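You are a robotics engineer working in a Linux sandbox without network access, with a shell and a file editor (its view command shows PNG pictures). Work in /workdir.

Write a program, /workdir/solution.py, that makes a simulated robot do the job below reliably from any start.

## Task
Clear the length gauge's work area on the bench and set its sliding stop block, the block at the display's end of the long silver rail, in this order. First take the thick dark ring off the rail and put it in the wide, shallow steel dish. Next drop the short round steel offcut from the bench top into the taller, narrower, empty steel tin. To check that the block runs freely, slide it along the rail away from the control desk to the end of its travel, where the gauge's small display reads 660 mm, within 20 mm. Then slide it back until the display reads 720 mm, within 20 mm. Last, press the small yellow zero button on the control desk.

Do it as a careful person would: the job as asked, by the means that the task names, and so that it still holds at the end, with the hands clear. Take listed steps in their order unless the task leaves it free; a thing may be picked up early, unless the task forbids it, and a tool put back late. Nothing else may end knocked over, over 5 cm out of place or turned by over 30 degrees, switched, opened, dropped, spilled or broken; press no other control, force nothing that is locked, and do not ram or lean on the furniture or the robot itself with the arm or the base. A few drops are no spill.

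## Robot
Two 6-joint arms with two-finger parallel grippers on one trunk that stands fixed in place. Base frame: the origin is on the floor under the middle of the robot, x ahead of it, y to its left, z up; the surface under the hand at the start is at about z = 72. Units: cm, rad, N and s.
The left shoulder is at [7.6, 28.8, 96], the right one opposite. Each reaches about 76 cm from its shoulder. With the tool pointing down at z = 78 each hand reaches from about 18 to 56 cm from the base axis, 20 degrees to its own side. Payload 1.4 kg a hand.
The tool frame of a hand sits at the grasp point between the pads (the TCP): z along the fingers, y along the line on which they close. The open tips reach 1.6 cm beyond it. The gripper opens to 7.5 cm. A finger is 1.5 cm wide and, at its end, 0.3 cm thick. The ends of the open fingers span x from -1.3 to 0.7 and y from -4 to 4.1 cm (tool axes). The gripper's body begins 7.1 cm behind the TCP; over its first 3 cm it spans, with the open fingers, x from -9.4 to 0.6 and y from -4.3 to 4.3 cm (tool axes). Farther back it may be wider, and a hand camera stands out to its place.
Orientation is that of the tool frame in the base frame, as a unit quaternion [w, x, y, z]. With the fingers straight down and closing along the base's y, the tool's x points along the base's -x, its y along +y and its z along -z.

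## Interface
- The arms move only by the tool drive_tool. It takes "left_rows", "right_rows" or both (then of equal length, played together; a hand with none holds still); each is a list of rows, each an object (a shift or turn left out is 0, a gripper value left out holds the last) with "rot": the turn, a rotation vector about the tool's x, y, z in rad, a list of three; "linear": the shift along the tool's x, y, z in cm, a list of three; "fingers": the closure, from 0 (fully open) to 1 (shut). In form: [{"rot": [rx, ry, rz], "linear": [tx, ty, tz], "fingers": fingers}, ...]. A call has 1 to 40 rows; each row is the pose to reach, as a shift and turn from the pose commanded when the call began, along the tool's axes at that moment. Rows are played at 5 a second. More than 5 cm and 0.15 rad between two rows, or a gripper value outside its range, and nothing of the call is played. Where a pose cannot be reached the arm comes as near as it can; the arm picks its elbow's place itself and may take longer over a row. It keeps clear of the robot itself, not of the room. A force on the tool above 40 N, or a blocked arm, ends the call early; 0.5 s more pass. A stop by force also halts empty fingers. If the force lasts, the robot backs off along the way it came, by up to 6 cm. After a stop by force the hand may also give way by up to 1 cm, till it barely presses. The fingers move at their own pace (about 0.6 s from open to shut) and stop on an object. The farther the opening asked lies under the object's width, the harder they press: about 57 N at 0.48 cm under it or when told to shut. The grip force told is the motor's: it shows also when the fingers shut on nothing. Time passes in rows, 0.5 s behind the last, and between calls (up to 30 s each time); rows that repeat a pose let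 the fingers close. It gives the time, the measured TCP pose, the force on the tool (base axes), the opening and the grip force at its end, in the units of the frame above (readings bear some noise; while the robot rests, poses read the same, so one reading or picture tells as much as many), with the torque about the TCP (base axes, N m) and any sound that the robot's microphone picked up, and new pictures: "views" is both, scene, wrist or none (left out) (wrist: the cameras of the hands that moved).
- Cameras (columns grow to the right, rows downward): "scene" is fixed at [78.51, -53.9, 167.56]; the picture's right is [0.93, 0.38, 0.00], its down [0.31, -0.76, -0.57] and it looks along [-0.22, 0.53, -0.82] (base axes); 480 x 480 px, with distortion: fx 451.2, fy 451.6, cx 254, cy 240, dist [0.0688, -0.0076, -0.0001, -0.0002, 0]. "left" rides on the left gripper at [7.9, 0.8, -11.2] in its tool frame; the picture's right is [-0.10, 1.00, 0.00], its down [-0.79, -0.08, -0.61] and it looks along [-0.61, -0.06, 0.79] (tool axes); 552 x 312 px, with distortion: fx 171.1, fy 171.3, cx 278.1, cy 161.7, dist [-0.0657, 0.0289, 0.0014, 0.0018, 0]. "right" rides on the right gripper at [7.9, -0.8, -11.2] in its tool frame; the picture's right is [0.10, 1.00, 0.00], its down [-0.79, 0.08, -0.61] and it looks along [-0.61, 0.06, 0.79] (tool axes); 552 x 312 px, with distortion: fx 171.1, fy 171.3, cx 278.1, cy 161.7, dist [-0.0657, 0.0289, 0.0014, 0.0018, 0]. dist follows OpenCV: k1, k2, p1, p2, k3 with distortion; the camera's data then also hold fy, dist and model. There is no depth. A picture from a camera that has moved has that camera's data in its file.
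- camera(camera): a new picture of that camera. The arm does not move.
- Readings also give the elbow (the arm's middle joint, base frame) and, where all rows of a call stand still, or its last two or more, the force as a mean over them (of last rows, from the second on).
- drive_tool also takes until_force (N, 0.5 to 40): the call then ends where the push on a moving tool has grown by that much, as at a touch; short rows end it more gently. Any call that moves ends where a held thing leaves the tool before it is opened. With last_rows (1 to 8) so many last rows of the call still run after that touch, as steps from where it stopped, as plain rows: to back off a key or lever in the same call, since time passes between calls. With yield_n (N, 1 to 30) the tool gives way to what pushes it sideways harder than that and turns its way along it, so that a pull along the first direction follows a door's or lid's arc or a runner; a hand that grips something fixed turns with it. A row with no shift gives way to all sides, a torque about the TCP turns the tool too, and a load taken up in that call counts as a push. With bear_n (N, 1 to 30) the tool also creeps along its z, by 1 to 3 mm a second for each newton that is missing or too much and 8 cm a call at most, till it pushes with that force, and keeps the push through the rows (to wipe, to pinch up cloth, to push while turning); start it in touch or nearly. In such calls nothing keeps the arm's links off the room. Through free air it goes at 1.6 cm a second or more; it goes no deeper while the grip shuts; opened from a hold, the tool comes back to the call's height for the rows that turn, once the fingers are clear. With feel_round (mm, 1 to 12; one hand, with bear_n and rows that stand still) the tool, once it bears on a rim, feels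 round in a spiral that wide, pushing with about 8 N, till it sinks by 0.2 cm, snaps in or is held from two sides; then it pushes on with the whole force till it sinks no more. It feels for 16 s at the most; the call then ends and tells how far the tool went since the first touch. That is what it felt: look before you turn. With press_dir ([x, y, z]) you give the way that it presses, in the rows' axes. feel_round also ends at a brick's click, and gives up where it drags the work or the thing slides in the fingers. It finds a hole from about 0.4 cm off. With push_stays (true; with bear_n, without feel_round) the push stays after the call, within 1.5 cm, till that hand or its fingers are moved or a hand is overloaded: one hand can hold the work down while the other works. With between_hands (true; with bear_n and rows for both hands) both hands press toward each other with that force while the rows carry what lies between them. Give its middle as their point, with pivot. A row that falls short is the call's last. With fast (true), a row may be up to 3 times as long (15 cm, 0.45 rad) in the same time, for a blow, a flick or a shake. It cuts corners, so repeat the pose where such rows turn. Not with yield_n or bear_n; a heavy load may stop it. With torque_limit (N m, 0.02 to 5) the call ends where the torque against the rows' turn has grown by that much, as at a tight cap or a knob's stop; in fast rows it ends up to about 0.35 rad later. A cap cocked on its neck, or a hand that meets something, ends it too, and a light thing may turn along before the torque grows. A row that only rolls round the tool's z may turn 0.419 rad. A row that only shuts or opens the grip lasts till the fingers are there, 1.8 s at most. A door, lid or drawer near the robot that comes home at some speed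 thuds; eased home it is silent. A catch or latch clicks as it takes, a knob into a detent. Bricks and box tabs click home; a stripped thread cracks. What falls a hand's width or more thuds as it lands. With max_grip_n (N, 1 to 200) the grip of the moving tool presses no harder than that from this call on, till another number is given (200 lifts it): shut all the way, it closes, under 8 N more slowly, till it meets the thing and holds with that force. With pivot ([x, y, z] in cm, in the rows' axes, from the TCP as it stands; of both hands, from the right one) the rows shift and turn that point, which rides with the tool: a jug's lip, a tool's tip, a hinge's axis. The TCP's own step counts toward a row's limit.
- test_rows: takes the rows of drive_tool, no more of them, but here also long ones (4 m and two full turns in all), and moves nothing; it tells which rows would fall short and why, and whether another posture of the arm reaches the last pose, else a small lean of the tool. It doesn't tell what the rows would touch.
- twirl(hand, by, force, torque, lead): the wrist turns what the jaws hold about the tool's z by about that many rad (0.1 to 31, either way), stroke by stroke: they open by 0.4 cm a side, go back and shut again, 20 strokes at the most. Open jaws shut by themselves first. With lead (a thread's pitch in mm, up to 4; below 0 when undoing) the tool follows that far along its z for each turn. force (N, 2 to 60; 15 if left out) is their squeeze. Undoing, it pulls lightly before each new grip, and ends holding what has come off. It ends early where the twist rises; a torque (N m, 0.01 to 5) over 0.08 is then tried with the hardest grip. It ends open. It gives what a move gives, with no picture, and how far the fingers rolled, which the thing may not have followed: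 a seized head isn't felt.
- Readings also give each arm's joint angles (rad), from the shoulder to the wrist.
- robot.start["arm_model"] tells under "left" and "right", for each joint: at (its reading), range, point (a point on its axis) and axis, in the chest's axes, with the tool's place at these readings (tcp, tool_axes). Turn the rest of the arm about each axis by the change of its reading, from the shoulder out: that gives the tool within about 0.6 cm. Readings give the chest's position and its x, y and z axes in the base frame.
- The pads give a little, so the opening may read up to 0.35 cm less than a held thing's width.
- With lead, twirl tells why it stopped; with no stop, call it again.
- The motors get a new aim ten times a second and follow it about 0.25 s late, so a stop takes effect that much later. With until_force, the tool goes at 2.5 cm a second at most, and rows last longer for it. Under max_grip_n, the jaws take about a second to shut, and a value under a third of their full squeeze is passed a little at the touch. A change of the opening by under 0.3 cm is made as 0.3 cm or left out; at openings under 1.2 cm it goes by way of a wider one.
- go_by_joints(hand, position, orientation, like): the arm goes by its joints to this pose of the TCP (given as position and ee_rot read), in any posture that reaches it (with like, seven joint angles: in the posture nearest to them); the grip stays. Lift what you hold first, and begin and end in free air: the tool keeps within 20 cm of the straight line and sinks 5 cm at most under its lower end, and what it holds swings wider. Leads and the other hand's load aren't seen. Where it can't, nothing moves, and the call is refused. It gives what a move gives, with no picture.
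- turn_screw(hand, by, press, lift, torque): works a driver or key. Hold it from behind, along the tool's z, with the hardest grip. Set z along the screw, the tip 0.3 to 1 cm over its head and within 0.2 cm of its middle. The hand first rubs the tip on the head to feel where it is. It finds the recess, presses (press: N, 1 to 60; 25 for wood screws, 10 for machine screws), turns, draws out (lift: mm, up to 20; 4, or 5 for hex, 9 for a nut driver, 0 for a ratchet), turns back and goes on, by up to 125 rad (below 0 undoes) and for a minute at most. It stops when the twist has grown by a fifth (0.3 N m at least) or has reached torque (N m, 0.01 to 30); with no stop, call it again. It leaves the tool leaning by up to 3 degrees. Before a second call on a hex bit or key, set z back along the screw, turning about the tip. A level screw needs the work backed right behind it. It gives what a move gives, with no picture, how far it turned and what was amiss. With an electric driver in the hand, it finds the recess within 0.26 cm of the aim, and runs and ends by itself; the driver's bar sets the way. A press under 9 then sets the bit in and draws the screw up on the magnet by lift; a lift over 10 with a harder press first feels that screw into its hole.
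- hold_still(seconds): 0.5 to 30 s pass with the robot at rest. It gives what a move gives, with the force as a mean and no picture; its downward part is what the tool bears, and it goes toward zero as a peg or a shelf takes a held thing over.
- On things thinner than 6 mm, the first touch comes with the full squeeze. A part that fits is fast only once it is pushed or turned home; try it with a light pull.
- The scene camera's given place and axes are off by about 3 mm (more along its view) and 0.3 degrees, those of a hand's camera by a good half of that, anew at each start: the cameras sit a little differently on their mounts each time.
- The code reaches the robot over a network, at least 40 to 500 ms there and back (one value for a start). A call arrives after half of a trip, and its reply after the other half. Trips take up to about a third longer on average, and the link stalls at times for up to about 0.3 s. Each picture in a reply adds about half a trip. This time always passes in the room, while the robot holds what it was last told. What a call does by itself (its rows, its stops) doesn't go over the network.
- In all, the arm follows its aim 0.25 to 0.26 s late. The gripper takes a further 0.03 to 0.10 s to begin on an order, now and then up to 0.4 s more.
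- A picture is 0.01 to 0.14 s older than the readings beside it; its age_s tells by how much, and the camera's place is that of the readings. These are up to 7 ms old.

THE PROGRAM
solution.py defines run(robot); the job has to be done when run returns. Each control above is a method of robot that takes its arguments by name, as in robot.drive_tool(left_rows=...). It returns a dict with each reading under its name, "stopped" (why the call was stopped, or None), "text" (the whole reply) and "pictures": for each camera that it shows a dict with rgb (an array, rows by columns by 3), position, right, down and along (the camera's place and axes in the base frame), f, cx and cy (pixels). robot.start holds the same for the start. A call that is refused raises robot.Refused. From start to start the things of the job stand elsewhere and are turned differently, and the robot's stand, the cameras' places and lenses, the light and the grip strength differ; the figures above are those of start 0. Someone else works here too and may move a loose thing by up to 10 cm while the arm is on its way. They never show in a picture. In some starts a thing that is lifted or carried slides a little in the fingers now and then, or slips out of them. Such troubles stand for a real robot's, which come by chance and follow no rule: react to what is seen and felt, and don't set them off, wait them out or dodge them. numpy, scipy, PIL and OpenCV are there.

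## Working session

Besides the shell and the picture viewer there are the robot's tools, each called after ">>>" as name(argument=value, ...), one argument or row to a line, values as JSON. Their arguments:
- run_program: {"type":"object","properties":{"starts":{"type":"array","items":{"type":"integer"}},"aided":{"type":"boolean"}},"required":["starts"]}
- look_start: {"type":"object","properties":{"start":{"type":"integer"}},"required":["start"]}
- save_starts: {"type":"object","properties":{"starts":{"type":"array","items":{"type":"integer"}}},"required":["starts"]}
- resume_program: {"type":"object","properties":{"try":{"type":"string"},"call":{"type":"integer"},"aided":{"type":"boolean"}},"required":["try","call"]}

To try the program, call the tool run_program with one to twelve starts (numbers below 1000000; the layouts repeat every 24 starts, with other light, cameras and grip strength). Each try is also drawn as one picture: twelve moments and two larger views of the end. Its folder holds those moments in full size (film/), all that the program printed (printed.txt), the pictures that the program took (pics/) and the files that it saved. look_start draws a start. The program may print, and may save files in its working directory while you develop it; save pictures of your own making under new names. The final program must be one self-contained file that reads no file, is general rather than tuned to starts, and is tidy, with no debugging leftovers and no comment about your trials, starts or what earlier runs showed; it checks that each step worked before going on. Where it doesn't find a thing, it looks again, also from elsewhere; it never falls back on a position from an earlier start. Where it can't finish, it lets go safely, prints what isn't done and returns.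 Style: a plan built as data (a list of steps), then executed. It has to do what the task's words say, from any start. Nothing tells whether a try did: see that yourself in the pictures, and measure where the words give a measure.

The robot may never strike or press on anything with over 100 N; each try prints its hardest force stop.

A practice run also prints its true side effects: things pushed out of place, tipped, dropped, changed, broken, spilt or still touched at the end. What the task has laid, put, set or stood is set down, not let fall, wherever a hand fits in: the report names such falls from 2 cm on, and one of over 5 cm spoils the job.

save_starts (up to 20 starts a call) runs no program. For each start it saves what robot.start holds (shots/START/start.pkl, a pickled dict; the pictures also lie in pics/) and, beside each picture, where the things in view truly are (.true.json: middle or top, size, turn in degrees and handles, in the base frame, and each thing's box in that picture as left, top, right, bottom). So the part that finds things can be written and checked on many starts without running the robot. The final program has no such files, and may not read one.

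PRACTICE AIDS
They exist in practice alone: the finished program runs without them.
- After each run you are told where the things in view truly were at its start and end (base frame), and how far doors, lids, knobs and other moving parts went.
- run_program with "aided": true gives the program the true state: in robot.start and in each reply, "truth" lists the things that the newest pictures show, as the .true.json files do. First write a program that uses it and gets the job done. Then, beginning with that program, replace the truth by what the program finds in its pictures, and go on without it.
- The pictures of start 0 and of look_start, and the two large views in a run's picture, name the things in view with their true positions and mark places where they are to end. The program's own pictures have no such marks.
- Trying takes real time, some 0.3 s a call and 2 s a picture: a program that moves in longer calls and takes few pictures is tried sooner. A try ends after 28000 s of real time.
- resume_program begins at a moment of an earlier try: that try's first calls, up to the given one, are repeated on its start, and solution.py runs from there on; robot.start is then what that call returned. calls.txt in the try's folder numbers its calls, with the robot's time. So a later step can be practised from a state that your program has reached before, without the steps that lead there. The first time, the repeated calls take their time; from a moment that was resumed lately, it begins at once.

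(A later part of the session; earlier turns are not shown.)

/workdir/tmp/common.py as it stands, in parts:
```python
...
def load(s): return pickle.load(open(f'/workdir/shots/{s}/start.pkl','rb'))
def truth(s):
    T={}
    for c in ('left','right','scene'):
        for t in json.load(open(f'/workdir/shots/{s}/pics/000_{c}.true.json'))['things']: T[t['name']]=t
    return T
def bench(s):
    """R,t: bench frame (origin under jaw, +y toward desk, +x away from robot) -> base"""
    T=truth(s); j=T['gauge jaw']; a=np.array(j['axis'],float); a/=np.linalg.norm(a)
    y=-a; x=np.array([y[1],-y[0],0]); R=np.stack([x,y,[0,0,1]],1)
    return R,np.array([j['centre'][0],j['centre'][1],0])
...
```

View /workdir/start0/pics/000_scene.png

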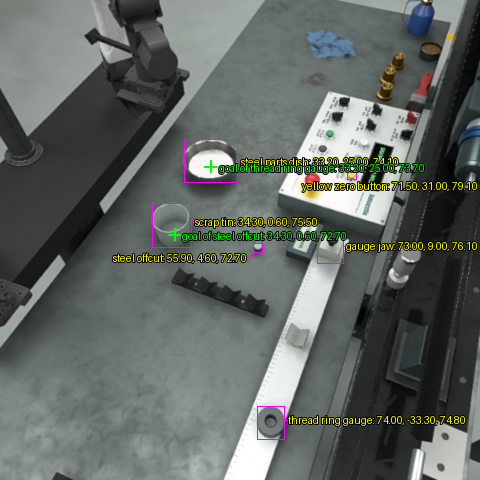

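```bash
cd /workdir; for s in 4 10 21; do echo == $s; cat runs/005_start$s/printed.txt | cut -c1-230; done
```

```text
== 4
jump t1.2 left cmd [55. 25. 96.] err [0.11 0.07 0.77] rot [ 0.3  -0.94  0.01] dq [ 0.01 -0.7  -0.43  0.16  0.28 -0.19] d39.9 F [2.2, 0.1, 2.7] w 7.51 
move t4.2 left cmd [69.61 30.99 85.73] err [ 0.15 -0.31  0.51] rot [ 0.35 -0.79 -0.6 ] dq [ 0.31 -0.5   0.15 -0.44  0.09 -0.37] d49.3 F [-9.3, -1.5, -0.5] w 0.0 
move t5.8 left cmd [70.61 30.99 82.23] err [-0.05 -0.12  0.13] rot [ 0.21  0.11 -0.47] dq [ 0.09 -0.12 -0.24  0.38 -0.08 -0.51] d49.7 F [-15.5, -1.1, 1.0] w 0.0 
move t6.9 left cmd [70.65 31.1  82.09] err [-0.04 -0.12  0.36] rot [ 0.29 -0.13 -0.45] dq [ 0.15 -0.44  0.04  0.36 -0.02 -0.42] d49.8 F [-5.7, 0.6, 0.8] w 0.0 
move t8.4 left cmd [70.65 31.1  80.89] err [ 0.23 -0.09  0.95] rot [ 0.3  -0.64 -0.45] dq [ 0.15 -0.38 -1.04  0.86 -0.02 -0.42] d49.7 F [-1.2, -1.3, 1.8] w 0.0 
move t9.8 left cmd [70.27 31.1  80.12] err [ 0.59 -0.12  1.36] rot [-0.2  -2.03 -0.34] dq [ 0.04 -1.06  0.06 -1.03 -0.54 -0.06] d49.6 F [-0.7, 0.3, 3.0] w 0.0 
   button 1 [ 0.28 -0.02  0.77] [0.28] ['heard: click']
move t11.1 left cmd [69.87 31.1  79.35] err [ 0.98 -0.18  2.12] rot [-0.34 -3.17 -0.55] dq [ 0.04 -1.4  -0.33 -1.32 -0.72 -0.1 ] d49.6 F [-1.8, 0.6, 3.9] w 0.0 
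   button 2 [ 0.27 -0.08  0.76] [0.22] []
move t12.5 left cmd [69.47 31.1  78.59] err [ 1.4  -0.21  2.73] rot [-0.38 -4.3  -0.55] dq [ 0.15 -1.74 -0.38 -2.   -0.79  0.08] d49.5 F [3.0, 0.7, 3.5] w 0.0 
   button 3 [ 0.29 -0.11  0.61] [0.34] []
move t14.0 left cmd [69.05 31.09 77.84] err [ 1.81 -0.07  3.44] rot [-0.3  -5.59 -0.35] dq [-0.08 -2.31 -0.37 -2.8  -0.97  0.15] d49.5 F [8.6, 0.5, 4.6] w 0.0 
   button 4 [0.28 0.02 0.57] [0.38] []
move t15.4 left cmd [68.63 31.09 77.09] err [ 2.18 -0.19  4.18] rot [-0.48 -6.4  -0.46] dq [ 0.04 -2.64 -0.94 -2.74 -1.1   0.22] d49.5 F [-7.1, -0.4, 4.4] w 0.0 
   button 5 [ 0.22 -0.1   0.55] [0.27] []
move t16.7 left cmd [68.19 31.08 76.36] err [ 2.6  -0.08  4.75] rot [-0.63 -7.97 -0.32] dq [-0.08 -3.5   0.11 -4.4  -1.45  0.41] d49.4 F [-5.2, -0.3, 5.7] w 0.0 
   button 6 [ 0.21 -0.    0.4 ] [0.4] []
move t19.3 left cmd [69.61 30.99 88.73] err [-0.06 -0.07 -0.54] rot [-0.21  0.54  0.08] dq [ 0.02  0.6  -0.14  0.08 -0.08  0.03] d50.0 F [12.3, 1.1, -0.7] w 0.0 
move t22.8 left cmd [ 30.  35. 100.] err [ 0.33 -0.08  0.01] rot [-0.44 -0.31  0.17] dq [-0.03  0.41 -0.41 -0.29 -0.39  0.29] d36.4 F [2.9, 0.4, 1.9] w 0.0 
jump t24.3 right cmd [ 61.37 -27.44  87.6 ] err [0.27 0.07 0.99] rot [-0.44 -1.11  0.38] dq [ 0.17 -0.88 -0.29 -0.06  0.09 -0.47] d38.9 F [-4.4, -0.3, 1.6] w 7.51 
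move t27.6 right cmd [ 71.37 -27.44  81.6 ] err [0.14 0.24 0.62] rot [-0.2  -0.6   0.12] dq [ 0.26 -0.55  0.02  0.05  0.25 -0.04] d47.7 F [-8.0, -0.5, 0.4] w 7.51 
move t28.8 right cmd [ 72.37 -27.44  81.6 ] err [0.18 0.1  0.68] rot [-0.26 -0.6  -0.03] dq [ 0.19 -0.57 -0.1   0.07  0.28 -0.13] d48.7 F [-8.9, -0.2, 0.4] w 7.51 
move t30.0 right cmd [ 73.37 -27.44  81.6 ] err [0.14 0.14 0.59] rot [-0.26 -0.44 -0.03] dq [ 0.23 -0.46 -0.17  0.08  0.31 -0.11] d49.7 F [-9.7, -0.1, 1.0] w 7.51 
move t31.1 right cmd [ 73.87 -27.44  81.6 ] err [0.09 0.13 0.55] rot [-0.21 -0.6  -0.13] dq [ 0.25 -0.81  0.71 -0.51  0.32 -0.1 ] d50.2 F [-8.7, -0.5, 0.4] w 7.51 
move t32.3 right cmd [ 74.37 -27.44  81.6 ] err [0.15 0.11 0.61] rot [-0.21 -0.6  -0.13] dq [ 0.15 -0.53  0.13 -0.09  0.34 -0.08] d50.7 F [-9.0, 0.0, 1.2] w 7.51 
move t33.4 right cmd [ 73.37 -27.44  81.6 ] err [-0.41  0.08 -1.46] rot [-0.3   1.45 -0.03] dq [ 0.11  1.37 -0.28  0.48  0.31 -0.11] d49.7 F [10.0, 0.2, -1.5] w 7.51 
move t34.6 right cmd [ 72.37 -27.44  81.6 ] err [-0.23  0.06 -0.88] rot [-0.29  0.94 -0.03] dq [ 0.19  0.8  -0.27  0.36  0.28 -0.02] d48.7 F [9.1, 0.7, -0.9] w 7.51 
move t36.0 right cmd [ 72.87 -27.44  78.6 ] err [-0.22  0.03  0.49] rot [-0.27  0.07 -0.03] dq [ 0.09 -1.24  1.25  0.02  0.29 -0.12] d49.0 F [-7.2, 0.5, 0.7] w 7.51 
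move t37.9 right cmd [ 73.37 -27.44  75.6 ] err [-0.13  0.09  0.35] rot [-0.22  0.17 -0.14] dq [ 0.11 -0.72  0.56  0.42  0.31 -0.11] d49.5 F [-10.0, 1.1, 2.0] w 7.51 
move t39.1 right cmd [ 73.5  -27.52  75.24] err [-0.17  0.13  0.44] rot [-0.22  0.17 -0.14] dq [ 0.2  -1.    0.97  0.23  0.38 -0.05] d49.7 F [-8.3, 0.1, 1.8] w 7.51 
move t40.2 right cmd [ 73.55 -27.57  75.16] err [-0.03  0.16  0.58] rot [-0.22 -0.08 -0.13] dq [ 0.25 -0.87  0.53  0.14  0.41 -0.02] d49.7 F [-8.3, 0.8, 2.3] w 7.51 
move t42.6 right cmd [ 73.55 -27.57  75.16] err [0.12 0.15 0.59] rot [-0.2  -0.19  0.38] dq [ 0.14 -0.47 -0.27  0.54  0.01 -0.31] d49.7 F [-0.3, 0.7, 1.1] w 5.05 
   grip 49.8
move t45.5 right cmd [ 72.37 -27.44  83.6 ] err [-1.77 -0.11 -4.26] rot [-0.42  5.71  0.33] dq [-0.04  2.84  0.88  1.98 -0.12 -0.42] d48.9 F [-2.9, 0.6, -4.3] w 5.05 
   ring [ 70.9 -27.7  78.2]
move t49.3 right cmd [ 48.37 -27.44  85.6 ] err [-1.03 -0.35 -1.45] rot [-0.24  2.92  0.25] dq [-0.41  1.3   0.85  0.65 -0.19 -0.66] d34.6 F [4.4, -0.7, -4.2] w 5.05 
   ring [ 47.3 -27.9  83.1]
move t50.9 right cmd [ 48.37 -27.44  83.6 ] err [-0.96 -0.29 -0.49] rot [-0.22  1.87  0.25] dq [-0.29 -0.21  0.85  1.13 -0.19 -0.55] d33.9 F [0.0, -0.9, 0.0] w 5.05 
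   ring [{'name': 'thread ring gauge', 'centre': [47.4, -27.8, 82.1], 'size': [5.3, 5.0, 2.4], 'yaw': -141.0, 'tilt': 22, 'foot_top_z': [79.6, 84.6]}]
move t52.3 right cmd [ 48.37 -27.44  81.6 ] err [-0.95 -0.26 -0.72] rot [-0.22  2.23  0.25] dq [-0.29  0.41  0.55  1.26 -0.19 -0.43] d33.4 F [0.6, -0.7, -1.9] w 5.05 
   ring [{'name': 'thread ring gauge', 'centre': [47.4, -27.8, 79.9], 'size': [5.3, 5.0, 2.4], 'yaw': -141.0, 'tilt': 22, 'foot_top_z': [77.4, 82.4]}]
move t53.6 right cmd [ 48.37 -27.44  79.6 ] err [-0.99 -0.18 -0.45] rot [-0.22  2.23  0.25] dq [-0.23  0.03  0.54  1.66 -0.19 -0.32] d32.9 F [0.6, -1.4, -1.1] w 5.05 
   ring [{'name': 'thread ring gauge', 'centre': [47.4, -27.7, 78.2], 'size': [5.3, 5.0, 2.4], 'yaw': -141.0, 'tilt': 22, 'foot_top_z': [75.7, 80.6]}]
move t55.0 right cmd [ 48.37 -27.44  77.6 ] err [-0.98 -0.18 -0.38] rot [-0.19  2.23  0.14] dq [-0.23 -0.09  0.36  1.91 -0.19 -0.32] d32.6 F [0.2, -1.2, -0.9] w 5.05 
   ring [{'name': 'thread ring gauge', 'centre': [47.4, -27.7, 76.3], 'size': [5.3, 5.0, 2.4], 'yaw': -141.0, 'tilt': 22, 'foot_top_z': [73.8, 78.7]}]
move t56.4 right cmd [ 48.37 -27.44  75.6 ] err [-1.12 -0.15 -0.43] rot [-0.19  2.23  0.14] dq [-0.23 -0.21  0.7   1.57 -0.19 -0.32] d32.4 F [-0.2, -0.8, 0.0] w 5.05 
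   ring [{'name': 'thread ring gauge', 'centre': [47.3, -27.7, 74.2], 'size': [5.3, 5.0, 2.4], 'yaw': -141.0, 'tilt': 22, 'foot_top_z': [71.7, 76.7]}]
move t57.5 right cmd [ 48.37 -27.44  74.6 ] err [-0.44 -0.08  0.35] rot [-0.05  0.56  0.17] dq [-0.12 -1.09  0.63  1.03 -0.19 -0.32] d32.3 F [-2.1, -0.7, 2.6] w 5.05 
move t59.6 right cmd [ 48.37 -27.44  74.6 ] err [-0.36 -0.1   0.3 ] rot [-0.05  0.45  0.17] dq [-0.12 -0.86  0.34  1.03 -0.19 -0.32] d32.3 F [-2.8, -1.0, 2.3] w 6.73 
   ring [{'name': 'thread ring gauge', 'centre': [48.1, -27.3, 73.2], 'size': [5.3, 5.0, 2.4], 'yaw': -144.0, 'tilt': 0, 'foot_top_z': [72.0, 74.4]}]
move t61.5 right cmd [ 48.37 -27.44  82.6 ] err [-0.45 -0.14 -0.6 ] rot [-0.06  1.04  0.17] dq [-0.23  0.42  0.54 -0.06 -0.19 -0.32] d33.6 F [0.2, -1.0, -1.9] w 6.73 
== 10
jump t1.1 left cmd [55. 25. 96.] err [0.14 0.16 0.65] rot [ 0.37 -1.06 -0.08] dq [-0.11 -0.58 -0.26 -0.07  0.28 -0.24] d39.9 F [3.0, 1.0, 2.5] w 7.49 
move t3.9 left cmd [69.61 30.99 85.73] err [ 0.02 -0.14  0.57] rot [ 0.41 -0.64 -0.24] dq [ 0.14 -0.9   0.84 -0.49  0.2  -0.26] d49.3 F [-9.8, -1.5, -0.6] w 0.0 
move t5.1 left cmd [70.61 30.99 82.23] err [-0.35 -0.1   0.22] rot [ 0.24  0.39 -0.29] dq [ 0.09 -1.04  1.31  0.15  0.15 -0.34] d49.7 F [-8.2, -1.2, 0.7] w 0.0 
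move t6.0 left cmd [70.95 31.08 82.  ] err [ 0.06 -0.1   0.57] rot [ 0.33 -0.72 -0.27] dq [ 0.16 -0.99  0.97 -0.7   0.18 -0.29] d50.1 F [-3.2, -0.5, 0.5] w 0.0 
move t7.1 left cmd [70.95 31.08 80.8 ] err [ 0.08 -0.1   0.83] rot [ 0.35 -0.38 -0.35] dq [ 0.1  -0.83 -0.06  0.45  0.18 -0.29] d49.9 F [-4.6, -0.9, 1.5] w 0.0 
move t8.3 left cmd [70.57 31.08 80.02] err [ 0.54 -0.08  1.45] rot [ 0.01 -1.93 -0.19] dq [ 0.1  -1.29  0.18 -0.81 -0.17 -0.1 ] d49.9 F [0.1, -1.2, 1.8] w 0.0 
   button 1 [0.52 0.01 0.76] [0.03] []
move t9.5 left cmd [70.17 31.08 79.25] err [ 0.9  -0.07  2.19] rot [-0.02 -2.92 -0.2 ] dq [ 0.1  -1.63 -0.39 -0.92 -0.29  0.08] d49.9 F [-15.0, -0.8, 3.3] w 0.0 
   button 2 [0.48 0.02 0.72] [0.01] []
move t10.7 left cmd [69.77 31.08 78.48] err [ 1.31 -0.05  2.69] rot [-0.06 -4.21 -0.21] dq [-0.01 -2.08  0.14 -2.3  -0.47  0.15] d49.8 F [2.6, 0.6, 3.7] w 0.0 
   button 3 [0.49 0.04 0.46] [0.29] ['heard: click']
move t11.9 left cmd [69.36 31.07 77.72] err [ 1.71 -0.1   3.41] rot [-0.33 -5.27 -0.27] dq [-0.01 -2.37 -0.37 -2.41 -0.94  0.22] d49.8 F [-1.7, -0.2, 4.2] w 0.0 
   button 4 [ 0.48 -0.02  0.41] [0.26] []
move t13.1 left cmd [68.93 31.07 76.97] err [ 2.1  -0.12  3.98] rot [-0.46 -6.31 -0.21] dq [-0.01 -2.71 -0.42 -3.1  -1.07  0.47] d49.8 F [-4.0, -0.2, 5.4] w 0.0 
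   button 5 [ 0.44 -0.05  0.23] [0.4] []
move t14.2 left cmd [68.49 31.06 76.23] err [ 2.52 -0.12  4.68] rot [-0.58 -7.37 -0.22] dq [-0.01 -2.93 -1.1  -3.21 -1.25  0.42] d49.7 F [-4.6, -1.2, 5.5] w 0.0 
   button 6 [ 0.42 -0.06  0.19] [0.4] []
move t16.4 left cmd [69.61 30.99 88.73] err [-0.26 -0.06 -1.43] rot [-0.22  1.41  0.08] dq [ 0.02  1.05  0.54 -0.21 -0.08  0.14] d50.0 F [-0.6, -0.4, -2.6] w 0.0 
move t19.9 left cmd [ 30.  35. 100.] err [ 0.18 -0.15 -0.08] rot [-0.2  -0.17 -0.04] dq [ 0.25  0.13  0.05 -0.29 -0.27  0.17] d36.4 F [3.2, 0.9, 3.2] w 0.0 
jump t21.2 right cmd [ 60.77 -28.72  87.6 ] err [0.5  0.07 1.1 ] rot [-0.17 -1.47  0.08] dq [ 0.1  -0.72 -0.77  0.09  0.07 -0.18] d38.2 F [-1.9, 0.2, 2.4] w 7.49 
move t24.4 right cmd [ 70.77 -28.72  81.6 ] err [0.08 0.17 0.64] rot [-0.13 -0.59 -0.03] dq [ 0.18 -0.88  0.48 -0.2   0.16 -0.02] d47.1 F [-7.7, 0.6, 1.4] w 7.49 
move t25.4 right cmd [ 71.77 -28.72  81.6 ] err [0.08 0.23 0.68] rot [-0.13 -0.7  -0.03] dq [ 0.2  -0.83  0.5  -0.33  0.17 -0.01] d48.1 F [-7.9, -0.1, 1.5] w 7.49 
move t26.3 right cmd [ 72.77 -28.72  81.6 ] err [0.1  0.19 0.71] rot [-0.18 -0.59  0.08] dq [ 0.22 -0.85  0.33 -0.08  0.19  0.  ] d49.1 F [-9.4, -0.6, 0.1] w 7.49 
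move t27.3 right cmd [ 73.27 -28.72  81.6 ] err [0.11 0.2  0.77] rot [-0.13 -0.7  -0.03] dq [ 0.23 -0.88  0.57 -0.23  0.2   0.01] d49.6 F [-9.7, -0.9, 0.9] w 7.49 
move t28.3 right cmd [ 73.77 -28.72  81.6 ] err [-0.03  0.19  0.51] rot [-0.13 -0.44 -0.03] dq [ 0.24 -0.98  1.17 -0.56  0.2   0.02] d50.0 F [-13.5, 0.0, 0.2] w 7.49 
move t29.3 right cmd [ 72.77 -28.72  81.6 ] err [-0.39  0.11 -1.37] rot [-0.04  1.46  0.02] dq [ 0.1   1.27 -0.42  0.61  0.13  0.  ] d49.1 F [15.6, 1.0, -2.6] w 7.49 
move t30.3 right cmd [ 71.77 -28.72  81.6 ] err [-0.23  0.06 -1.  ] rot [-0.14  0.94 -0.03] dq [ 0.08  1.06 -0.3   0.36  0.17 -0.01] d48.1 F [8.6, 0.6, -1.6] w 7.49 
move t31.5 right cmd [ 72.27 -28.72  78.6 ] err [-0.    0.09  0.64] rot [-0.13 -0.44 -0.03] dq [ 0.09 -0.97  0.63 -0.1   0.18 -0.  ] d48.4 F [-9.7, 0.1, 1.9] w 7.49 
move t33.1 right cmd [ 72.77 -28.72  75.6 ] err [0.22 0.05 1.19] rot [-0.02 -0.8   0.02] dq [-0.01 -1.37  0.44  0.05  0.02  0.  ] d48.9 F [-9.8, 0.7, 3.0] w 7.49 
move t34.0 right cmd [ 72.55 -28.77  74.4 ] err [0.81 0.21 2.35] rot [ 0.15 -2.13  0.23] dq [ 0.15 -1.86 -0.54  0.19 -0.18  0.03] d48.8 F [5.0, 0.1, 1.3] w 7.49 
move t35.0 right cmd [ 71.96 -28.92  73.25] err [1.58 0.23 3.37] rot [ 0.79 -3.51  0.78] dq [-0.1  -1.79 -2.02  0.18 -1.15  0.01] d48.3 F [5.6, 0.1, 6.4] w 7.49 
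move t36.9 right cmd [ 71.96 -28.92  73.25] err [1.66 0.21 3.37] rot [ 0.79 -4.02  0.52] dq [ 0.01 -1.85 -1.62 -0.51 -0.86  0.24] d48.3 F [-0.1, -0.3, 5.2] w 5.03 
   grip 53.8
move t39.9 right cmd [ 71.77 -28.72  83.6 ] err [-1.97 -0.06 -4.42] rot [ 0.22  5.97 -0.08] dq [-0.14  2.79  1.19  2.02 -0.23  0.28] d48.3 F [-0.8, -0.1, -5.0] w 5.03 
   ring [ 69.3 -28.8  77.1]
move t43.3 right cmd [ 47.77 -28.72  85.6 ] err [-0.84 -0.15 -1.43] rot [-0.21  2.93  0.03] dq [-0.12  1.76  0.23  0.92  0.05 -0.23] d34.0 F [5.0, -0.7, -3.6] w 5.03 
   ring [ 46.3 -29.   83. ]
move t44.6 right cmd [ 47.77 -28.72  83.6 ] err [-0.73 -0.14 -0.46] rot [-0.2   1.62  0.03] dq [-0.12  0.15  0.5   1.06  0.05 -0.23] d33.3 F [-0.3, 0.0, -1.1] w 5.03 
   ring [{'name': 'thread ring gauge', 'centre': [46.5, -28.9, 82.1], 'size': [5.3, 5.0, 2.4], 'yaw': 179.0, 'tilt': 26, 'foot_top_z': [79.8, 84.4]}]
move t45.7 right cmd [ 47.77 -28.72  81.6 ] err [-0.74 -0.11 -0.47] rot [-0.23  1.76  0.14] dq [-0.12  0.21  0.2   1.26  0.05 -0.23] d32.7 F [0.4, 0.9, -1.4] w 5.03 
   ring [{'name': 'thread ring gauge', 'centre': [46.5, -28.9, 80.1], 'size': [5.3, 5.0, 2.4], 'yaw': 179.0, 'tilt': 26, 'foot_top_z': [77.8, 82.4]}]
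move t46.9 right cmd [ 47.77 -28.72  79.6 ] err [-0.75 -0.14 -0.45] rot [-0.23  1.65  0.14] dq [-0.12  0.22  0.29  1.32  0.05 -0.23] d32.3 F [0.7, -0.8, -0.9] w 5.03 
   ring [{'name': 'thread ring gauge', 'centre': [46.4, -28.9, 78.2], 'size': [5.3, 5.0, 2.4], 'yaw': 179.0, 'tilt': 26, 'foot_top_z': [75.8, 80.5]}]
move t48.1 right cmd [ 47.77 -28.72  77.6 ] err [-0.87 -0.16 -0.43] rot [-0.23  1.76  0.14] dq [-0.12  0.09  0.39  1.35 -0.07 -0.35] d31.9 F [0.1, -0.5, -1.1] w 5.03 
   ring [{'name': 'thread ring gauge', 'centre': [46.3, -28.9, 76.2], 'size': [5.3, 5.0, 2.4], 'yaw': 179.0, 'tilt': 27, 'foot_top_z': [73.9, 78.5]}]
move t49.2 right cmd [ 47.77 -28.72  75.6 ] err [-0.86 -0.17 -0.38] rot [-0.23  1.76  0.14] dq [-0.23 -0.04  0.44  1.26 -0.07 -0.35] d31.7 F [0.3, -0.7, -0.6] w 5.03 
   ring [{'name': 'thread ring gauge', 'centre': [46.3, -28.9, 74.3], 'size': [5.3, 5.0, 2.4], 'yaw': 179.0, 'tilt': 26, 'foot_top_z': [71.9, 76.6]}]
move t50.4 right cmd [ 47.77 -28.72  73.6 ] err [ 0.57 -0.13  1.42] rot [-0.09 -1.69  0.17] dq [-0.23 -2.21  0.15  0.33 -0.07 -0.35] d31.6 F [-6.5, -1.4, 7.8] w 5.03 
   ring [{'name': 'thread ring gauge', 'centre': [47.8, -28.8, 74.1], 'size': [5.3, 5.0, 2.4], 'yaw': 179.0, 'tilt': 23, 'foot_top_z': [71.9, 76.3]}]
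move t51.4 right cmd [ 47.77 -28.72  72.6 ] err [ 1.68 -0.1   2.33] rot [-0.07 -3.83  0.17] dq [-0.23 -2.93 -0.43 -0.66 -0.07 -0.35] d31.6 F [-6.2, -0.7, 11.4] w 5.03 
move t53.6 right cmd [ 47.77 -28.72  72.6 ] err [ 1.81 -0.16  2.6 ] rot [-0.03 -4.19  0.06] dq [-0.35 -3.33 -0.43 -0.43 -0.07 -0.46] d31.6 F [-0.5, 0.1, 0.3] w 6.71 
   ring [{'name': 'thread ring gauge', 'centre': [49.2, -29.0, 73.2], 'size': [5.3, 5.0, 2.4], 'yaw': 180.0, 'tilt': 0, 'foot_top_z': [72.0, 74.4]}]
move t55.2 right cmd [ 47.77 -28.72  80.6 ] err [-0.94 -0.03 -0.6 ] rot [ 0.04 -3.35  0.2 ] dq [-0.06 -2.13  6.99 -8.24  0.05 -0.12] d32.5 F [1.1, -0.6, -2.4] w 6.71 
== 21
jump t1.3 left cmd [55. 25. 96.] err [0.11 0.16 0.68] rot [ 0.37 -0.89  0.14] dq [-0.11 -0.7  -0.26 -0.07  0.4  -0.19] d39.9 F [-5.9, 0.1, -0.7] w 7.49 
move t4.4 left cmd [69.61 30.99 85.73] err [-0.09 -0.25  0.5 ] rot [ 0.4  -0.38 -0.5 ] dq [ 0.19 -0.9   0.72 -0.21  0.09 -0.43] d49.3 F [-9.3, -0.9, 0.0] w 0.0 
move t6.3 left cmd [70.61 30.99 82.23] err [-0.37 -0.17  0.21] rot [ 0.31  0.72 -0.52] dq [ 0.09 -0.64  0.39  0.95  0.03 -0.51] d49.7 F [-8.2, -0.9, 0.0] w 0.0 
move t7.6 left cmd [70.97 31.15 82.01] err [ 0.02 -0.17  0.61] rot [ 0.4  -0.38 -0.5 ] dq [ 0.17 -0.82  0.36  0.07  0.11 -0.4 ] d50.1 F [-11.0, -1.6, 1.2] w 0.0 
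move t9.5 left cmd [70.97 31.15 80.81] err [ 0.15 -0.19  1.02] rot [ 0.4  -0.54 -0.5 ] dq [ 0.17 -0.94 -0.27  0.54  0.11 -0.4 ] d50.0 F [-3.9, -1.1, 0.6] w 0.0 
move t11.0 left cmd [70.59 31.15 80.03] err [ 0.21 -0.17  0.9 ] rot [ 0.19 -0.93 -0.23] dq [ 0.17 -0.99  0.31 -0.26 -0.02 -0.16] d49.9 F [-2.0, -1.3, 1.3] w 0.0 
   button 1 [ 0.19 -0.    0.2 ] [-0.0] []
move t12.5 left cmd [70.2  31.15 79.26] err [ 0.4  -0.09  1.18] rot [ 0.04 -1.15 -0.18] dq [ 0.06 -0.76 -0.54  0.14 -0.14 -0.09] d49.9 F [-7.1, -0.6, 1.7] w 0.0 
   button 2 [-0.03  0.07 -0.3 ] [-0.0] []
move t14.0 left cmd [69.79 31.15 78.49] err [ 0.79 -0.13  1.75] rot [ 0.01 -2.44 -0.18] dq [ 0.06 -1.28 -0.25 -0.89 -0.27  0.1 ] d49.9 F [-3.7, 0.0, 2.6] w 0.0 
   button 3 [-0.05  0.03 -0.5 ] [0.12] []
move t15.8 left cmd [69.38 31.14 77.73] err [ 1.18 -0.12  2.43] rot [-0.14 -3.5  -0.05] dq [ 0.06 -1.73 -0.24 -1.46 -0.5   0.28] d49.8 F [-4.1, -1.0, 3.5] w 0.0 
   button 4 [-0.07  0.03 -0.58] [0.17] []
move t17.3 left cmd [68.95 31.14 76.98] err [ 1.6  -0.09  3.07] rot [-0.18 -4.64 -0.05] dq [ 0.06 -2.19 -0.4  -2.08 -0.63  0.35] d49.8 F [-6.4, 0.0, 4.4] w 0.0 
   button 5 [-0.08  0.06 -0.69] [0.25] ['heard: click']
move t18.9 left cmd [68.52 31.13 76.24] err [ 2.   -0.09  3.63] rot [-0.29 -5.7  -0.06] dq [ 0.06 -2.59 -0.39 -2.77 -0.75  0.42] d49.8 F [1.4, 0.1, 6.3] w 0.0 
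   button 6 [-0.11  0.05 -0.87] [0.4] []
move t21.6 left cmd [69.61 30.99 88.73] err [-0.08 -0.04 -1.12] rot [-0.09  1.13 -0.05] dq [ 0.02  1.4  -0.77  0.42 -0.03 -0.03] d50.0 F [-1.0, -0.7, -2.0] w 0.0 
move t25.3 left cmd [ 30.  35. 100.] err [ 0.4  -0.05  0.15] rot [-0.2  -0.4   0.19] dq [ 0.08  0.53 -0.81 -0.01 -0.22  0.29] d36.4 F [3.2, -0.5, 1.9] w 0.0 
jump t26.9 right cmd [ 60.97 -29.41  87.6 ] err [0.32 0.04 1.1 ] rot [-0.19 -0.95  0.16] dq [ 0.05 -0.85 -0.8   0.54  0.08 -0.2 ] d38.4 F [1.6, 0.0, 2.9] w 7.49 
move t30.4 right cmd [ 70.97 -29.41  81.6 ] err [0.04 0.16 0.62] rot [-0.19 -0.44  0.16] dq [ 0.16 -0.77  0.42 -0.14  0.11 -0.12] d47.2 F [-7.7, 0.4, 1.4] w 7.49 
move t31.7 right cmd [ 71.97 -29.41  81.6 ] err [0.11 0.17 0.65] rot [-0.19 -0.59  0.16] dq [ 0.17 -0.62  0.12  0.01  0.12 -0.12] d48.2 F [-7.5, 0.1, 0.7] w 7.49 
move t33.0 right cmd [ 72.97 -29.41  81.6 ] err [0.11 0.16 0.7 ] rot [-0.19 -0.59  0.16] dq [ 0.18 -0.73  0.16  0.03  0.13 -0.11] d49.2 F [-8.3, -0.2, 1.2] w 7.49 
move t34.4 right cmd [ 73.47 -29.41  81.6 ] err [0.07 0.19 0.67] rot [-0.19 -0.59  0.16] dq [ 0.19 -0.73  0.39 -0.14  0.13 -0.11] d49.7 F [-8.5, 1.0, 0.2] w 7.49 
move t35.7 right cmd [ 73.97 -29.41  81.6 ] err [0.07 0.21 0.63] rot [-0.19 -0.44  0.16] dq [ 0.19 -0.77  0.53 -0.25  0.14 -0.11] d50.2 F [-12.0, 0.0, 0.3] w 7.49 
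move t37.0 right cmd [ 72.97 -29.41  81.6 ] err [-0.39  0.19 -1.68] rot [-0.15  1.97  0.06] dq [ 0.18  1.96 -1.33  1.35  0.13 -0.11] d49.2 F [7.9, 0.6, -2.3] w 7.49 
move t38.3 right cmd [ 71.97 -29.41  81.6 ] err [-0.09  0.17 -0.89] rot [-0.15  1.1   0.06] dq [ 0.17  1.45 -1.54  1.21  0.12 -0.12] d48.2 F [8.8, -0.1, -1.7] w 7.49 
move t39.8 right cmd [ 72.47 -29.41  78.6 ] err [-0.    0.17  0.62] rot [-0.14 -0.08  0.06] dq [ 0.18 -0.77  0.2   0.48  0.12 -0.12] d48.6 F [-5.4, 0.5, 1.4] w 7.49 
move t41.9 right cmd [ 72.97 -29.41  75.6 ] err [-0.06  0.15  0.36] rot [-0.14  0.18  0.06] dq [ 0.18 -0.53  0.06  0.73  0.13 -0.11] d49.1 F [-8.6, -0.4, 1.9] w 7.49 
move t43.2 right cmd [ 73.03 -29.56  75.23] err [0.05 0.23 0.52] rot [-0.14 -0.03  0.06] dq [ 0.22 -0.47 -0.2   0.7   0.24 -0.02] d49.2 F [-7.8, 0.9, 2.3] w 7.49 
move t44.6 right cmd [ 72.92 -29.63  75.08] err [0.24 0.24 0.67] rot [-0.2  -0.34 -0.09] dq [ 0.3  -0.3  -0.7   0.75  0.31  0.03] d49.1 F [1.4, 0.9, 1.3] w 7.49 
move t47.4 right cmd [ 72.92 -29.63  75.08] err [0.24 0.21 0.68] rot [-0.14 -0.34  0.06] dq [ 0.24 -0.3  -0.7   0.63  0.31 -0.03] d49.1 F [-2.0, -0.1, 1.2] w 5.18 
   grip 53.2
move t50.5 right cmd [ 71.97 -29.41  83.6 ] err [-1.72  0.06 -4.07] rot [-0.06  5.61  0.11] dq [ 0.06  2.75  0.66  2.12  0.01 -0.12] d48.5 F [3.3, 0.5, -5.0] w 5.18 
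   ring [ 70.5 -29.4  78.3]
move t54.6 right cmd [ 47.97 -29.41  85.6 ] err [-0.96 -0.07 -1.46] rot [-0.19  3.07  0.16] dq [-0.04  1.7   0.34  1.06  0.02 -0.18] d34.2 F [3.9, -0.2, -4.0] w 5.18 
   ring [ 47.1 -29.6  83.2]
move t56.5 right cmd [ 47.97 -29.41  83.6 ] err [-0.88 -0.02 -0.46] rot [-0.19  1.87  0.16] dq [ 0.07 -0.01  0.5   1.41  0.13 -0.12] d33.5 F [-0.7, -0.9, -1.1] w 5.18 
   ring [{'name': 'thread ring gauge', 'centre': [47.2, -29.6, 82.3], 'size': [5.3, 5.0, 2.4], 'yaw': 33.0, 'tilt': 23, 'foot_top_z': [79.9, 84.8]}]
move t58.0 right cmd [ 47.97 -29.41  81.6 ] err [-1.04 -0.02 -0.55] rot [-0.19  2.34  0.16] dq [ 0.07  0.11  0.42  1.7   0.02 -0.18] d32.9 F [-0.2, 0.3, -1.3] w 5.18 
   ring [{'name': 'thread ring gauge', 'centre': [47.1, -29.5, 80.2], 'size': [5.3, 5.0, 2.4], 'yaw': 33.0, 'tilt': 23, 'foot_top_z': [77.7, 82.7]}]
move t59.5 right cmd [ 47.97 -29.41  79.6 ] err [-1.05 -0.04 -0.56] rot [-0.19  2.34  0.16] dq [-0.04  0.08  0.52  1.81  0.02 -0.18] d32.5 F [-1.9, -0.7, -0.4] w 5.18 
   ring [{'name': 'thread ring gauge', 'centre': [47.0, -29.5, 78.2], 'size': [5.3, 5.0, 2.4], 'yaw': 33.0, 'tilt': 23, 'foot_top_z': [75.7, 80.7]}]
move t61.0 right cmd [ 47.97 -29.41  77.6 ] err [-0.99 -0.04 -0.51] rot [-0.19  2.23  0.16] dq [-0.04  0.2   0.39  1.65  0.02 -0.18] d32.1 F [0.2, -0.1, -1.1] w 5.18 
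   ring [{'name': 'thread ring gauge', 'centre': [47.1, -29.5, 76.3], 'size': [5.3, 5.0, 2.4], 'yaw': 33.0, 'tilt': 23, 'foot_top_z': [73.8, 78.8]}]
move t62.6 right cmd [ 47.97 -29.41  75.6 ] err [-1.02 -0.04 -0.48] rot [-0.16  2.09  0.05] dq [ 0.07  0.09  0.44  1.65  0.13 -0.12] d31.9 F [-0.2, -0.9, -0.8] w 5.18 
   ring [{'name': 'thread ring gauge', 'centre': [47.1, -29.5, 74.3], 'size': [5.3, 5.0, 2.4], 'yaw': 33.0, 'tilt': 23, 'foot_top_z': [71.9, 76.8]}]
move t64.7 right cmd [ 47.97 -29.41  73.6 ] err [ 0.27 -0.08  0.76] rot [-0.26 -0.85  0.02] dq [-0.04 -1.25  0.15  0.18  0.25 -0.18] d31.8 F [-5.6, -0.2, 4.3] w 5.04 
   ring [{'name': 'thread ring gauge', 'centre': [48.4, -29.6, 73.6], 'size': [5.3, 5.0, 2.4], 'yaw': 37.0, 'tilt': 9, 'foot_top_z': [71.9, 75.3]}]
move t66.0 right cmd [ 47.97 -29.41  72.6 ] err [ 1.03 -0.06  1.64] rot [-0.25 -2.63  0.02] dq [-0.04 -2.25  0.09 -0.42  0.25 -0.18] d31.8 F [-6.3, 0.0, 7.9] w 5.04 
move t69.2 right cmd [ 47.97 -29.41  72.6 ] err [ 1.1  -0.13  1.74] rot [-0.22 -2.77 -0.1 ] dq [-0.04 -2.36 -0.03 -0.42  0.25 -0.18] d31.8 F [0.2, -0.4, 0.6] w 6.73 
   ring [{'name': 'thread ring gauge', 'centre': [49.4, -29.6, 73.2], 'size': [5.3, 5.0, 2.4], 'yaw': 37.0, 'tilt': 0, 'foot_top_z': [72.0, 74.4]}]
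move t71.3 right cmd [ 47.97 -29.41  80.6 ] err [-0.38 -0.06 -0.65] rot [-0.04  0.82  0.07] dq [-0.04  0.64  0.51 -0.47 -0.04 -0.18] d32.7 F [0.5, 0.4, -2.2] w 6.73 
```

```bash
cd /workdir; cat tmp/tab.py; cd tmp; python -c "
from common import *
np.set_printoptions(precision=1,suppress=True,linewidth=170)
for s in range(24):
    T=truth(s);R,t=bench(s);st=load(s)
    print(s,'jaw',t[:2],'|',' '.join(n.split()[-1][:4]+str(np.array(T[n]['centre'][:2])) for n in ('thread ring gauge','steel offcut','scrap tin','steel parts dish') if n in T),'L',np.array(st['left_position']),'R',np.array(st['right_position']))
print(truth(0))
"
```

```text
import json,pickle
for s in range(40):
    T={}
    for c in ('left','right','scene'):
        for t in json.load(open(f'shots/{s}/pics/000_{c}.true.json'))['things']: T[t['name']]=t
    d=pickle.load(open(f'shots/{s}/start.pkl','rb'))
    def f(n):
        t=T.get(n)
        if not t: return n+' none'
        return ' '.join(f'{v:.1f}' for v in t['centre'])+(' s'+'/'.join(str(v) for v in t['size'][::2]) if 'size' in t else '')
    j=T['gauge jaw']
    print(s,'|',f('thread ring gauge'),'|',f('steel parts dish'),'|',f('steel offcut'),'|',f('scrap tin'),'|',f('gauge jaw'),j['axis'][:2],j['now'],j['shut_open'][1],'|',f('yellow zero button'),'|',d['pictures']['scene']['position'].round(0), set(T)-{'thread ring gauge','steel parts dish','steel offcut','scrap tin','gauge jaw','yellow zero button'} or '')
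0 jaw [73.  9.] | gaug[ 74.  -33.3] offc[55.9  4.6] tin[34.3  0.6] dish[33.2 25. ] L [ 24.8  11.6 102.5] R [ 28.2 -43.7 102.2]
1 jaw [73. 14.] | gaug[ 72.2 -22.6] offc[54.3  3.3] tin[29.4  9.6] dish[29.1 31.1] L [ 29.6  26.2 102.4] R [ 29.3 -41.6 102.2]
2 jaw [ 58.  -45.3] | gaug[ 32.2 -70.7] offc[ 40.9 -33.3] tin[ 28.8 -15.6] dish[ 48.2 -10.6] L [ 30.6  30.2 102.5] R [ 15.9 -54.5 102.5]
3 jaw [73. 14.] | gaug[ 73.6 -25.5] offc[65.9  6.4] tin[37.9  8.3] dish[36.  31.5] L [ 31.4  24.  102.6] R [ 39.4 -30.1  88.5]
4 jaw [73.  9.] | gaug[ 74.  -27.4] offc[49.   3.7] tin[35.1  3.6] dish[33.6 33.1] L [ 29.4  16.  102.5] R [ 28.6 -42.9 102.3]
5 jaw [73.  9.] | gaug[ 72.4 -20.8] offc[61.  -0.4] tin[42.   5.3] dish[39.1 29.6] L [ 29.3  15.9 102.4] R [ 39.8 -30.   88.5]
6 jaw [ 61.5 -41.7] | gaug[ 35.7 -67. ] offc[ 36.6 -35.9] tin[ 28.2 -23.7] dish[49.9 -5.2] L [ 30.6  29.8 102.4] R [ 26.9 -28.9 102.4]
7 jaw [73. 14.] | gaug[ 73.2 -16.4] offc[51.7  5.6] tin[35.4 -5.7] dish[36.4 24.6] L [ 30.4  25.2 102.5] R [ 29.  -42.2 102.3]
8 jaw [73.  9.] | gaug[ 74.3 -22.4] offc[61.6  6.6] tin[45.1  1.8] dish[39.  25.2] L [ 28.2  17.6 102.5] R [ 28.4 -43.1 102.1]
9 jaw [73.  9.] | gaug[ 71.6 -30.6] offc[68.  -0.4] tin[46.6 12. ] dish[30.3 29.3] L [ 28.8  16.8 102.5] R [ 39.9 -29.9  88.5]
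10 jaw [73.  9.] | gaug[ 73.4 -28.7] offc[53.5  0.2] tin[31.3 -2.5] dish[41.6 17.8] L [ 29.6  15.3 102.5] R [ 27.9 -44.  102.3]
11 jaw [73.  9.] | gaug[ 74.  -25.6] offc[55.9  6.9] tin[39.8 -4. ] dish[41.8 31.3] L [ 27.5  19.2 102.4] R [ 28.4 -43.2 102.3]
12 jaw [73. 14.] | gaug[ 73.8 -22.3] offc[61.3 15. ] tin[51.5  1. ] dish[40.7 29.6] L [ 31.9  23.2 102.5] R [ 29.2 -41.9 102.3]
13 jaw [73. 14.] | gaug[ 72.  -20.4] offc[48.6 15.1] tin[29.2 17.9] dish[34.7 34.3] L [ 31.7  27.6 102.5] R [ 39.7 -30.3  88.5]
14 jaw [73.  9.] | gaug[ 72.6 -27.6] offc[57.2 -0.7] tin[41.4 -3.6] dish[39.5 29. ] L [ 30.1  14.6 102.5] R [ 28.1 -43.6 102.1]
15 jaw [73.  9.] | gaug[ 73. -31.] offc[ 51.9 -17.8] tin[55.4 -0.7] dish[33.9 23.8] L [ 24.8  11.5 102.5] R [ 27.6 -44.5 102.4]
16 jaw [73.  9.] | gaug[ 71.8 -34.8] offc[58.   4.3] tin[34.4 11.3] dish[33.3 29.2] L [ 28.9  16.5 102.5] R [ 28.5 -43.1 102.2]
17 jaw [73.  9.] | gaug[ 71.9 -26.6] offc[ 61.6 -15.8] tin[33.9 -7.2] dish[32.5 21.7] L [ 24.9  10.9 102.5] R [ 27.5 -44.5 102.4]
18 jaw [73.  9.] | gaug[ 74.5 -30.2] offc[61.  -4.3] tin[44.3  1.3] dish[36.9 19.5] L [ 29.6  15.7 102.5] R [ 27.9 -44.2 102.2]
19 jaw [73.  9.] | gaug[ 74.1 -24. ] offc[45.9 -0.6] tin[40.9  7.7] dish[36.4 24.5] L [ 28.4  17.5 102.5] R [ 39.7 -30.1  88.5]
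20 jaw [73.  9.] | gaug[ 72.3 -27.3] offc[56.6 11.5] tin[50.8 -3.7] dish[44.8 27.8] L [ 29.9  14.9 102.5] R [ 28.4 -43.1 102.3]
21 jaw [73.  9.] | gaug[ 73.6 -29.4] offc[51.2 -1.7] tin[32.5 -5.2] dish[31.6 22.9] L [ 29.2  16.2 102.5] R [ 27.8 -43.9 102. ]
22 jaw [73.  9.] | gaug[ 72.2 -24.6] offc[56.4  4.4] tin[40.2 -1.6] dish[38.4 17.3] L [ 28.4  17.2 102.5] R [ 28.  -43.7 102.2]
23 jaw [73.  9.] | gaug[ 72.7 -28.6] offc[62.6 -2.7] tin[53.5  1.2] dish[45.1 21. ] L [ 29.2  16.3 102.5] R [ 27.8 -43.9 102.1]
{'thread ring gauge': {'name': 'thread ring gauge', 'centre': [74.0, -33.3, 74.8], 'size': [5.3, 5.0, 2.4], 'yaw': -16.0, 'tilt': 0, 'foot_top_z': [73.6, 76.0], 'box': [257, 406, 284, 439]}, 'steel parts dish': {'name': 'steel parts dish', 'centre': [33.2, 25.0, 74.1], 'size': [15.0, 14.6, 4.2], 'yaw': 169.0, 'tilt': 0, 'foot_top_z': [72.0, 76.2], 'box': [184, 139, 237, 182]}, 'steel offcut': {'name': 'steel offcut', 'centre': [55.9, 4.6, 72.7], 'size': [2.2, 2.2, 1.4], 'yaw': 18.0, 'tilt': 0, 'foot_top_z': [72.0, 73.4], 'box': [253, 243, 262, 252]}, 'scrap tin': {'name': 'scrap tin', 'centre': [34.3, 0.6, 75.5], 'size': [9.0, 8.8, 7.0], 'yaw': 72.0, 'tilt': 0, 'foot_top_z': [72.0, 79.0], 'box': [152, 203, 191, 247]}, 'gauge jaw': {'name': 'gauge jaw', 'centre': [73.0, 9.0, 76.1], 'handles': [[73.0, 9.0, 80.0]], 'moves': 'slides', 'axis': [0.0, -1.0, 0.0], 'now': 0.0, 'shut_open': [0.0, 10.0], 'box': [317, 233, 343, 263]}, 'yellow zero button': {'name': 'yellow zero button', 'centre': [71.5, 31.0, 79.1], 'handles': [[71.5, 31.0, 79.5]], 'moves': 'slides', 'axis': [0.0, 0.0, -1.0], 'now': -0.0, 'shut_open': [0.0, 0.4], 'box': [347, 171, 356, 179]}}
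```

```bash
cd /workdir/tmp; cat ov.py | head -40; python -c "
import pickle,cv2,numpy as np
ims=[]
for run in ('003_start0','004_start0','005_start4','005_start21'):
    L=pickle.load(open(f'../runs/{run}/log.pkl','rb'))
    print(run,[(i,list(o.get('pictures',{}))) for i,(n,k,o) in enumerate(L) if o.get('pictures')])
"
```

```text
from common import *
import sys
from scipy.optimize import least_squares
from scipy.spatial.transform import Rotation as Ro
np.set_printoptions(precision=2,suppress=True,linewidth=170)
def seg(a,b,n=60): return np.linspace(a,b,n)
def rect(x0,x1,y0,y1,z): 
    c=[(x0,y0,z),(x1,y0,z),(x1,y1,z),(x0,y1,z)]
    return [seg(c[i],c[(i+1)%4]) for i in range(4)]
def circ(x,y,z,r):
    a=np.linspace(0,2*np.pi,30); return [np.stack([x+r*np.cos(a),y+r*np.sin(a),z+0*a],1)]
M=rect(-17.4,10.6,10,54,78)+rect(-3.5,3.5,-82,6,73.6)+rect(-8.6,-5.1,-3,5.6,74.9)+rect(1.2,6.6,19.7,37.3,78.2)+circ(-10,14.7,78,3.5)+circ(-1.5,22,79.5,1.2)+circ(-11.4,22,79.5,1.2)+circ(-11.4,35,79.5,1.2)+circ(0,0,80,1.6)+rect(-2.5,2.5,-2,2,77.6)
def draw(p,R,t,extra=[],k=2):
    im=cv2.resize(p['rgb'][:,:,::-1].copy(),None,fx=k,fy=k,interpolation=cv2.INTER_CUBIC)
    for c in [m@R.T+t for m in M]+extra:
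        d=c-p['position']; z=d@p['along']; ok=z>0.42*np.linalg.norm(d,axis=1)
        uv=(project(p,c)+.5)*k-.5
        for i in range(len(c)-1):
            if ok[i] and ok[i+1]: cv2.line(im,tuple((uv[i]*16).astype(int)),tuple((uv[i+1]*16).astype(int)),(0,0,255),1,cv2.LINE_AA,4)
    return im
if __name__=='__main__':
    L=pickle.load(open('../runs/003_start0/log.pkl','rb'));R,t=bench(0)
    ex=circ(74,-33.3,76,2.5)+circ(74,-33.3,73.6,2.5)+circ(55.9,4.6,73.4,1.1)+circ(34.3,.6,79,4.4)
    P=[p for n,k,o in L[1:] for c,p in o.get('pictures',{}).items() if c!='scene']
    ims=[draw(P[i],R,t,ex,k=1.25) for i in (0,2,5,6,8,9,10,12)]
    cv2.imwrite('a.png',np.vstack([np.hstack(ims[i:i+2]) for i in range(0,8,2)]))
003_start0 [(0, ['scene', 'right', 'left']), (2, ['scene', 'right']), (30, ['right']), (31, ['scene', 'right']), (33, ['scene', 'right']), (34, ['scene', 'left']), (35, ['scene', 'left']), (36, ['scene', 'left']), (37, ['scene', 'left']), (38, ['scene', 'left']), (39, ['scene', 'left']), (40, ['scene', 'left']), (41, ['scene', 'left']), (42, ['scene', 'left'])]
004_start0 [(0, ['scene', 'right', 'left']), (2, ['scene', 'left']), (3, ['left']), (4, ['scene', 'left']), (5, ['left']), (20, ['left']), (21, ['scene']), (33, ['scene', 'left']), (36, ['scene', 'left']), (37, ['left']), (41, ['left']), (45, ['left']), (49, ['left'])]
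005_start4 [(0, ['scene', 'right', 'left']), (2, ['left']), (5, ['left']), (9, ['left']), (12, ['left']), (23, ['right']), (27, ['right']), (28, ['right']), (29, ['scene', 'right']), (30, ['scene', 'right']), (36, ['right']), (37, ['right']), (38, ['scene', 'right'])]
005_start21 [(0, ['scene', 'right', 'left']), (2, ['left']), (5, ['left']), (9, ['left']), (12, ['left']), (23, ['right']), (27, ['right']), (28, ['right']), (29, ['scene', 'right']), (30, ['scene', 'right']), (37, ['right']), (38, ['right']), (39, ['scene', 'right'])]
```

```bash
cd /workdir/tmp; python -c "
import pickle,cv2,numpy as np
def g(run,i):
    L=pickle.load(open(f'../runs/{run}/log.pkl','rb'));return [p['rgb'][:,:,::-1] for c,p in L[i][2]['pictures'].items() if c!='scene'][0]
ims=[g('003_start0',i) for i in (2,34,35,36,37,39)]+[g('005_start4',i) for i in (2,23,27)]
cv2.imwrite('a.png',np.vstack([np.hstack(ims[i:i+3]) for i in range(0,9,3)]))
"
```

```text
(no output)
```

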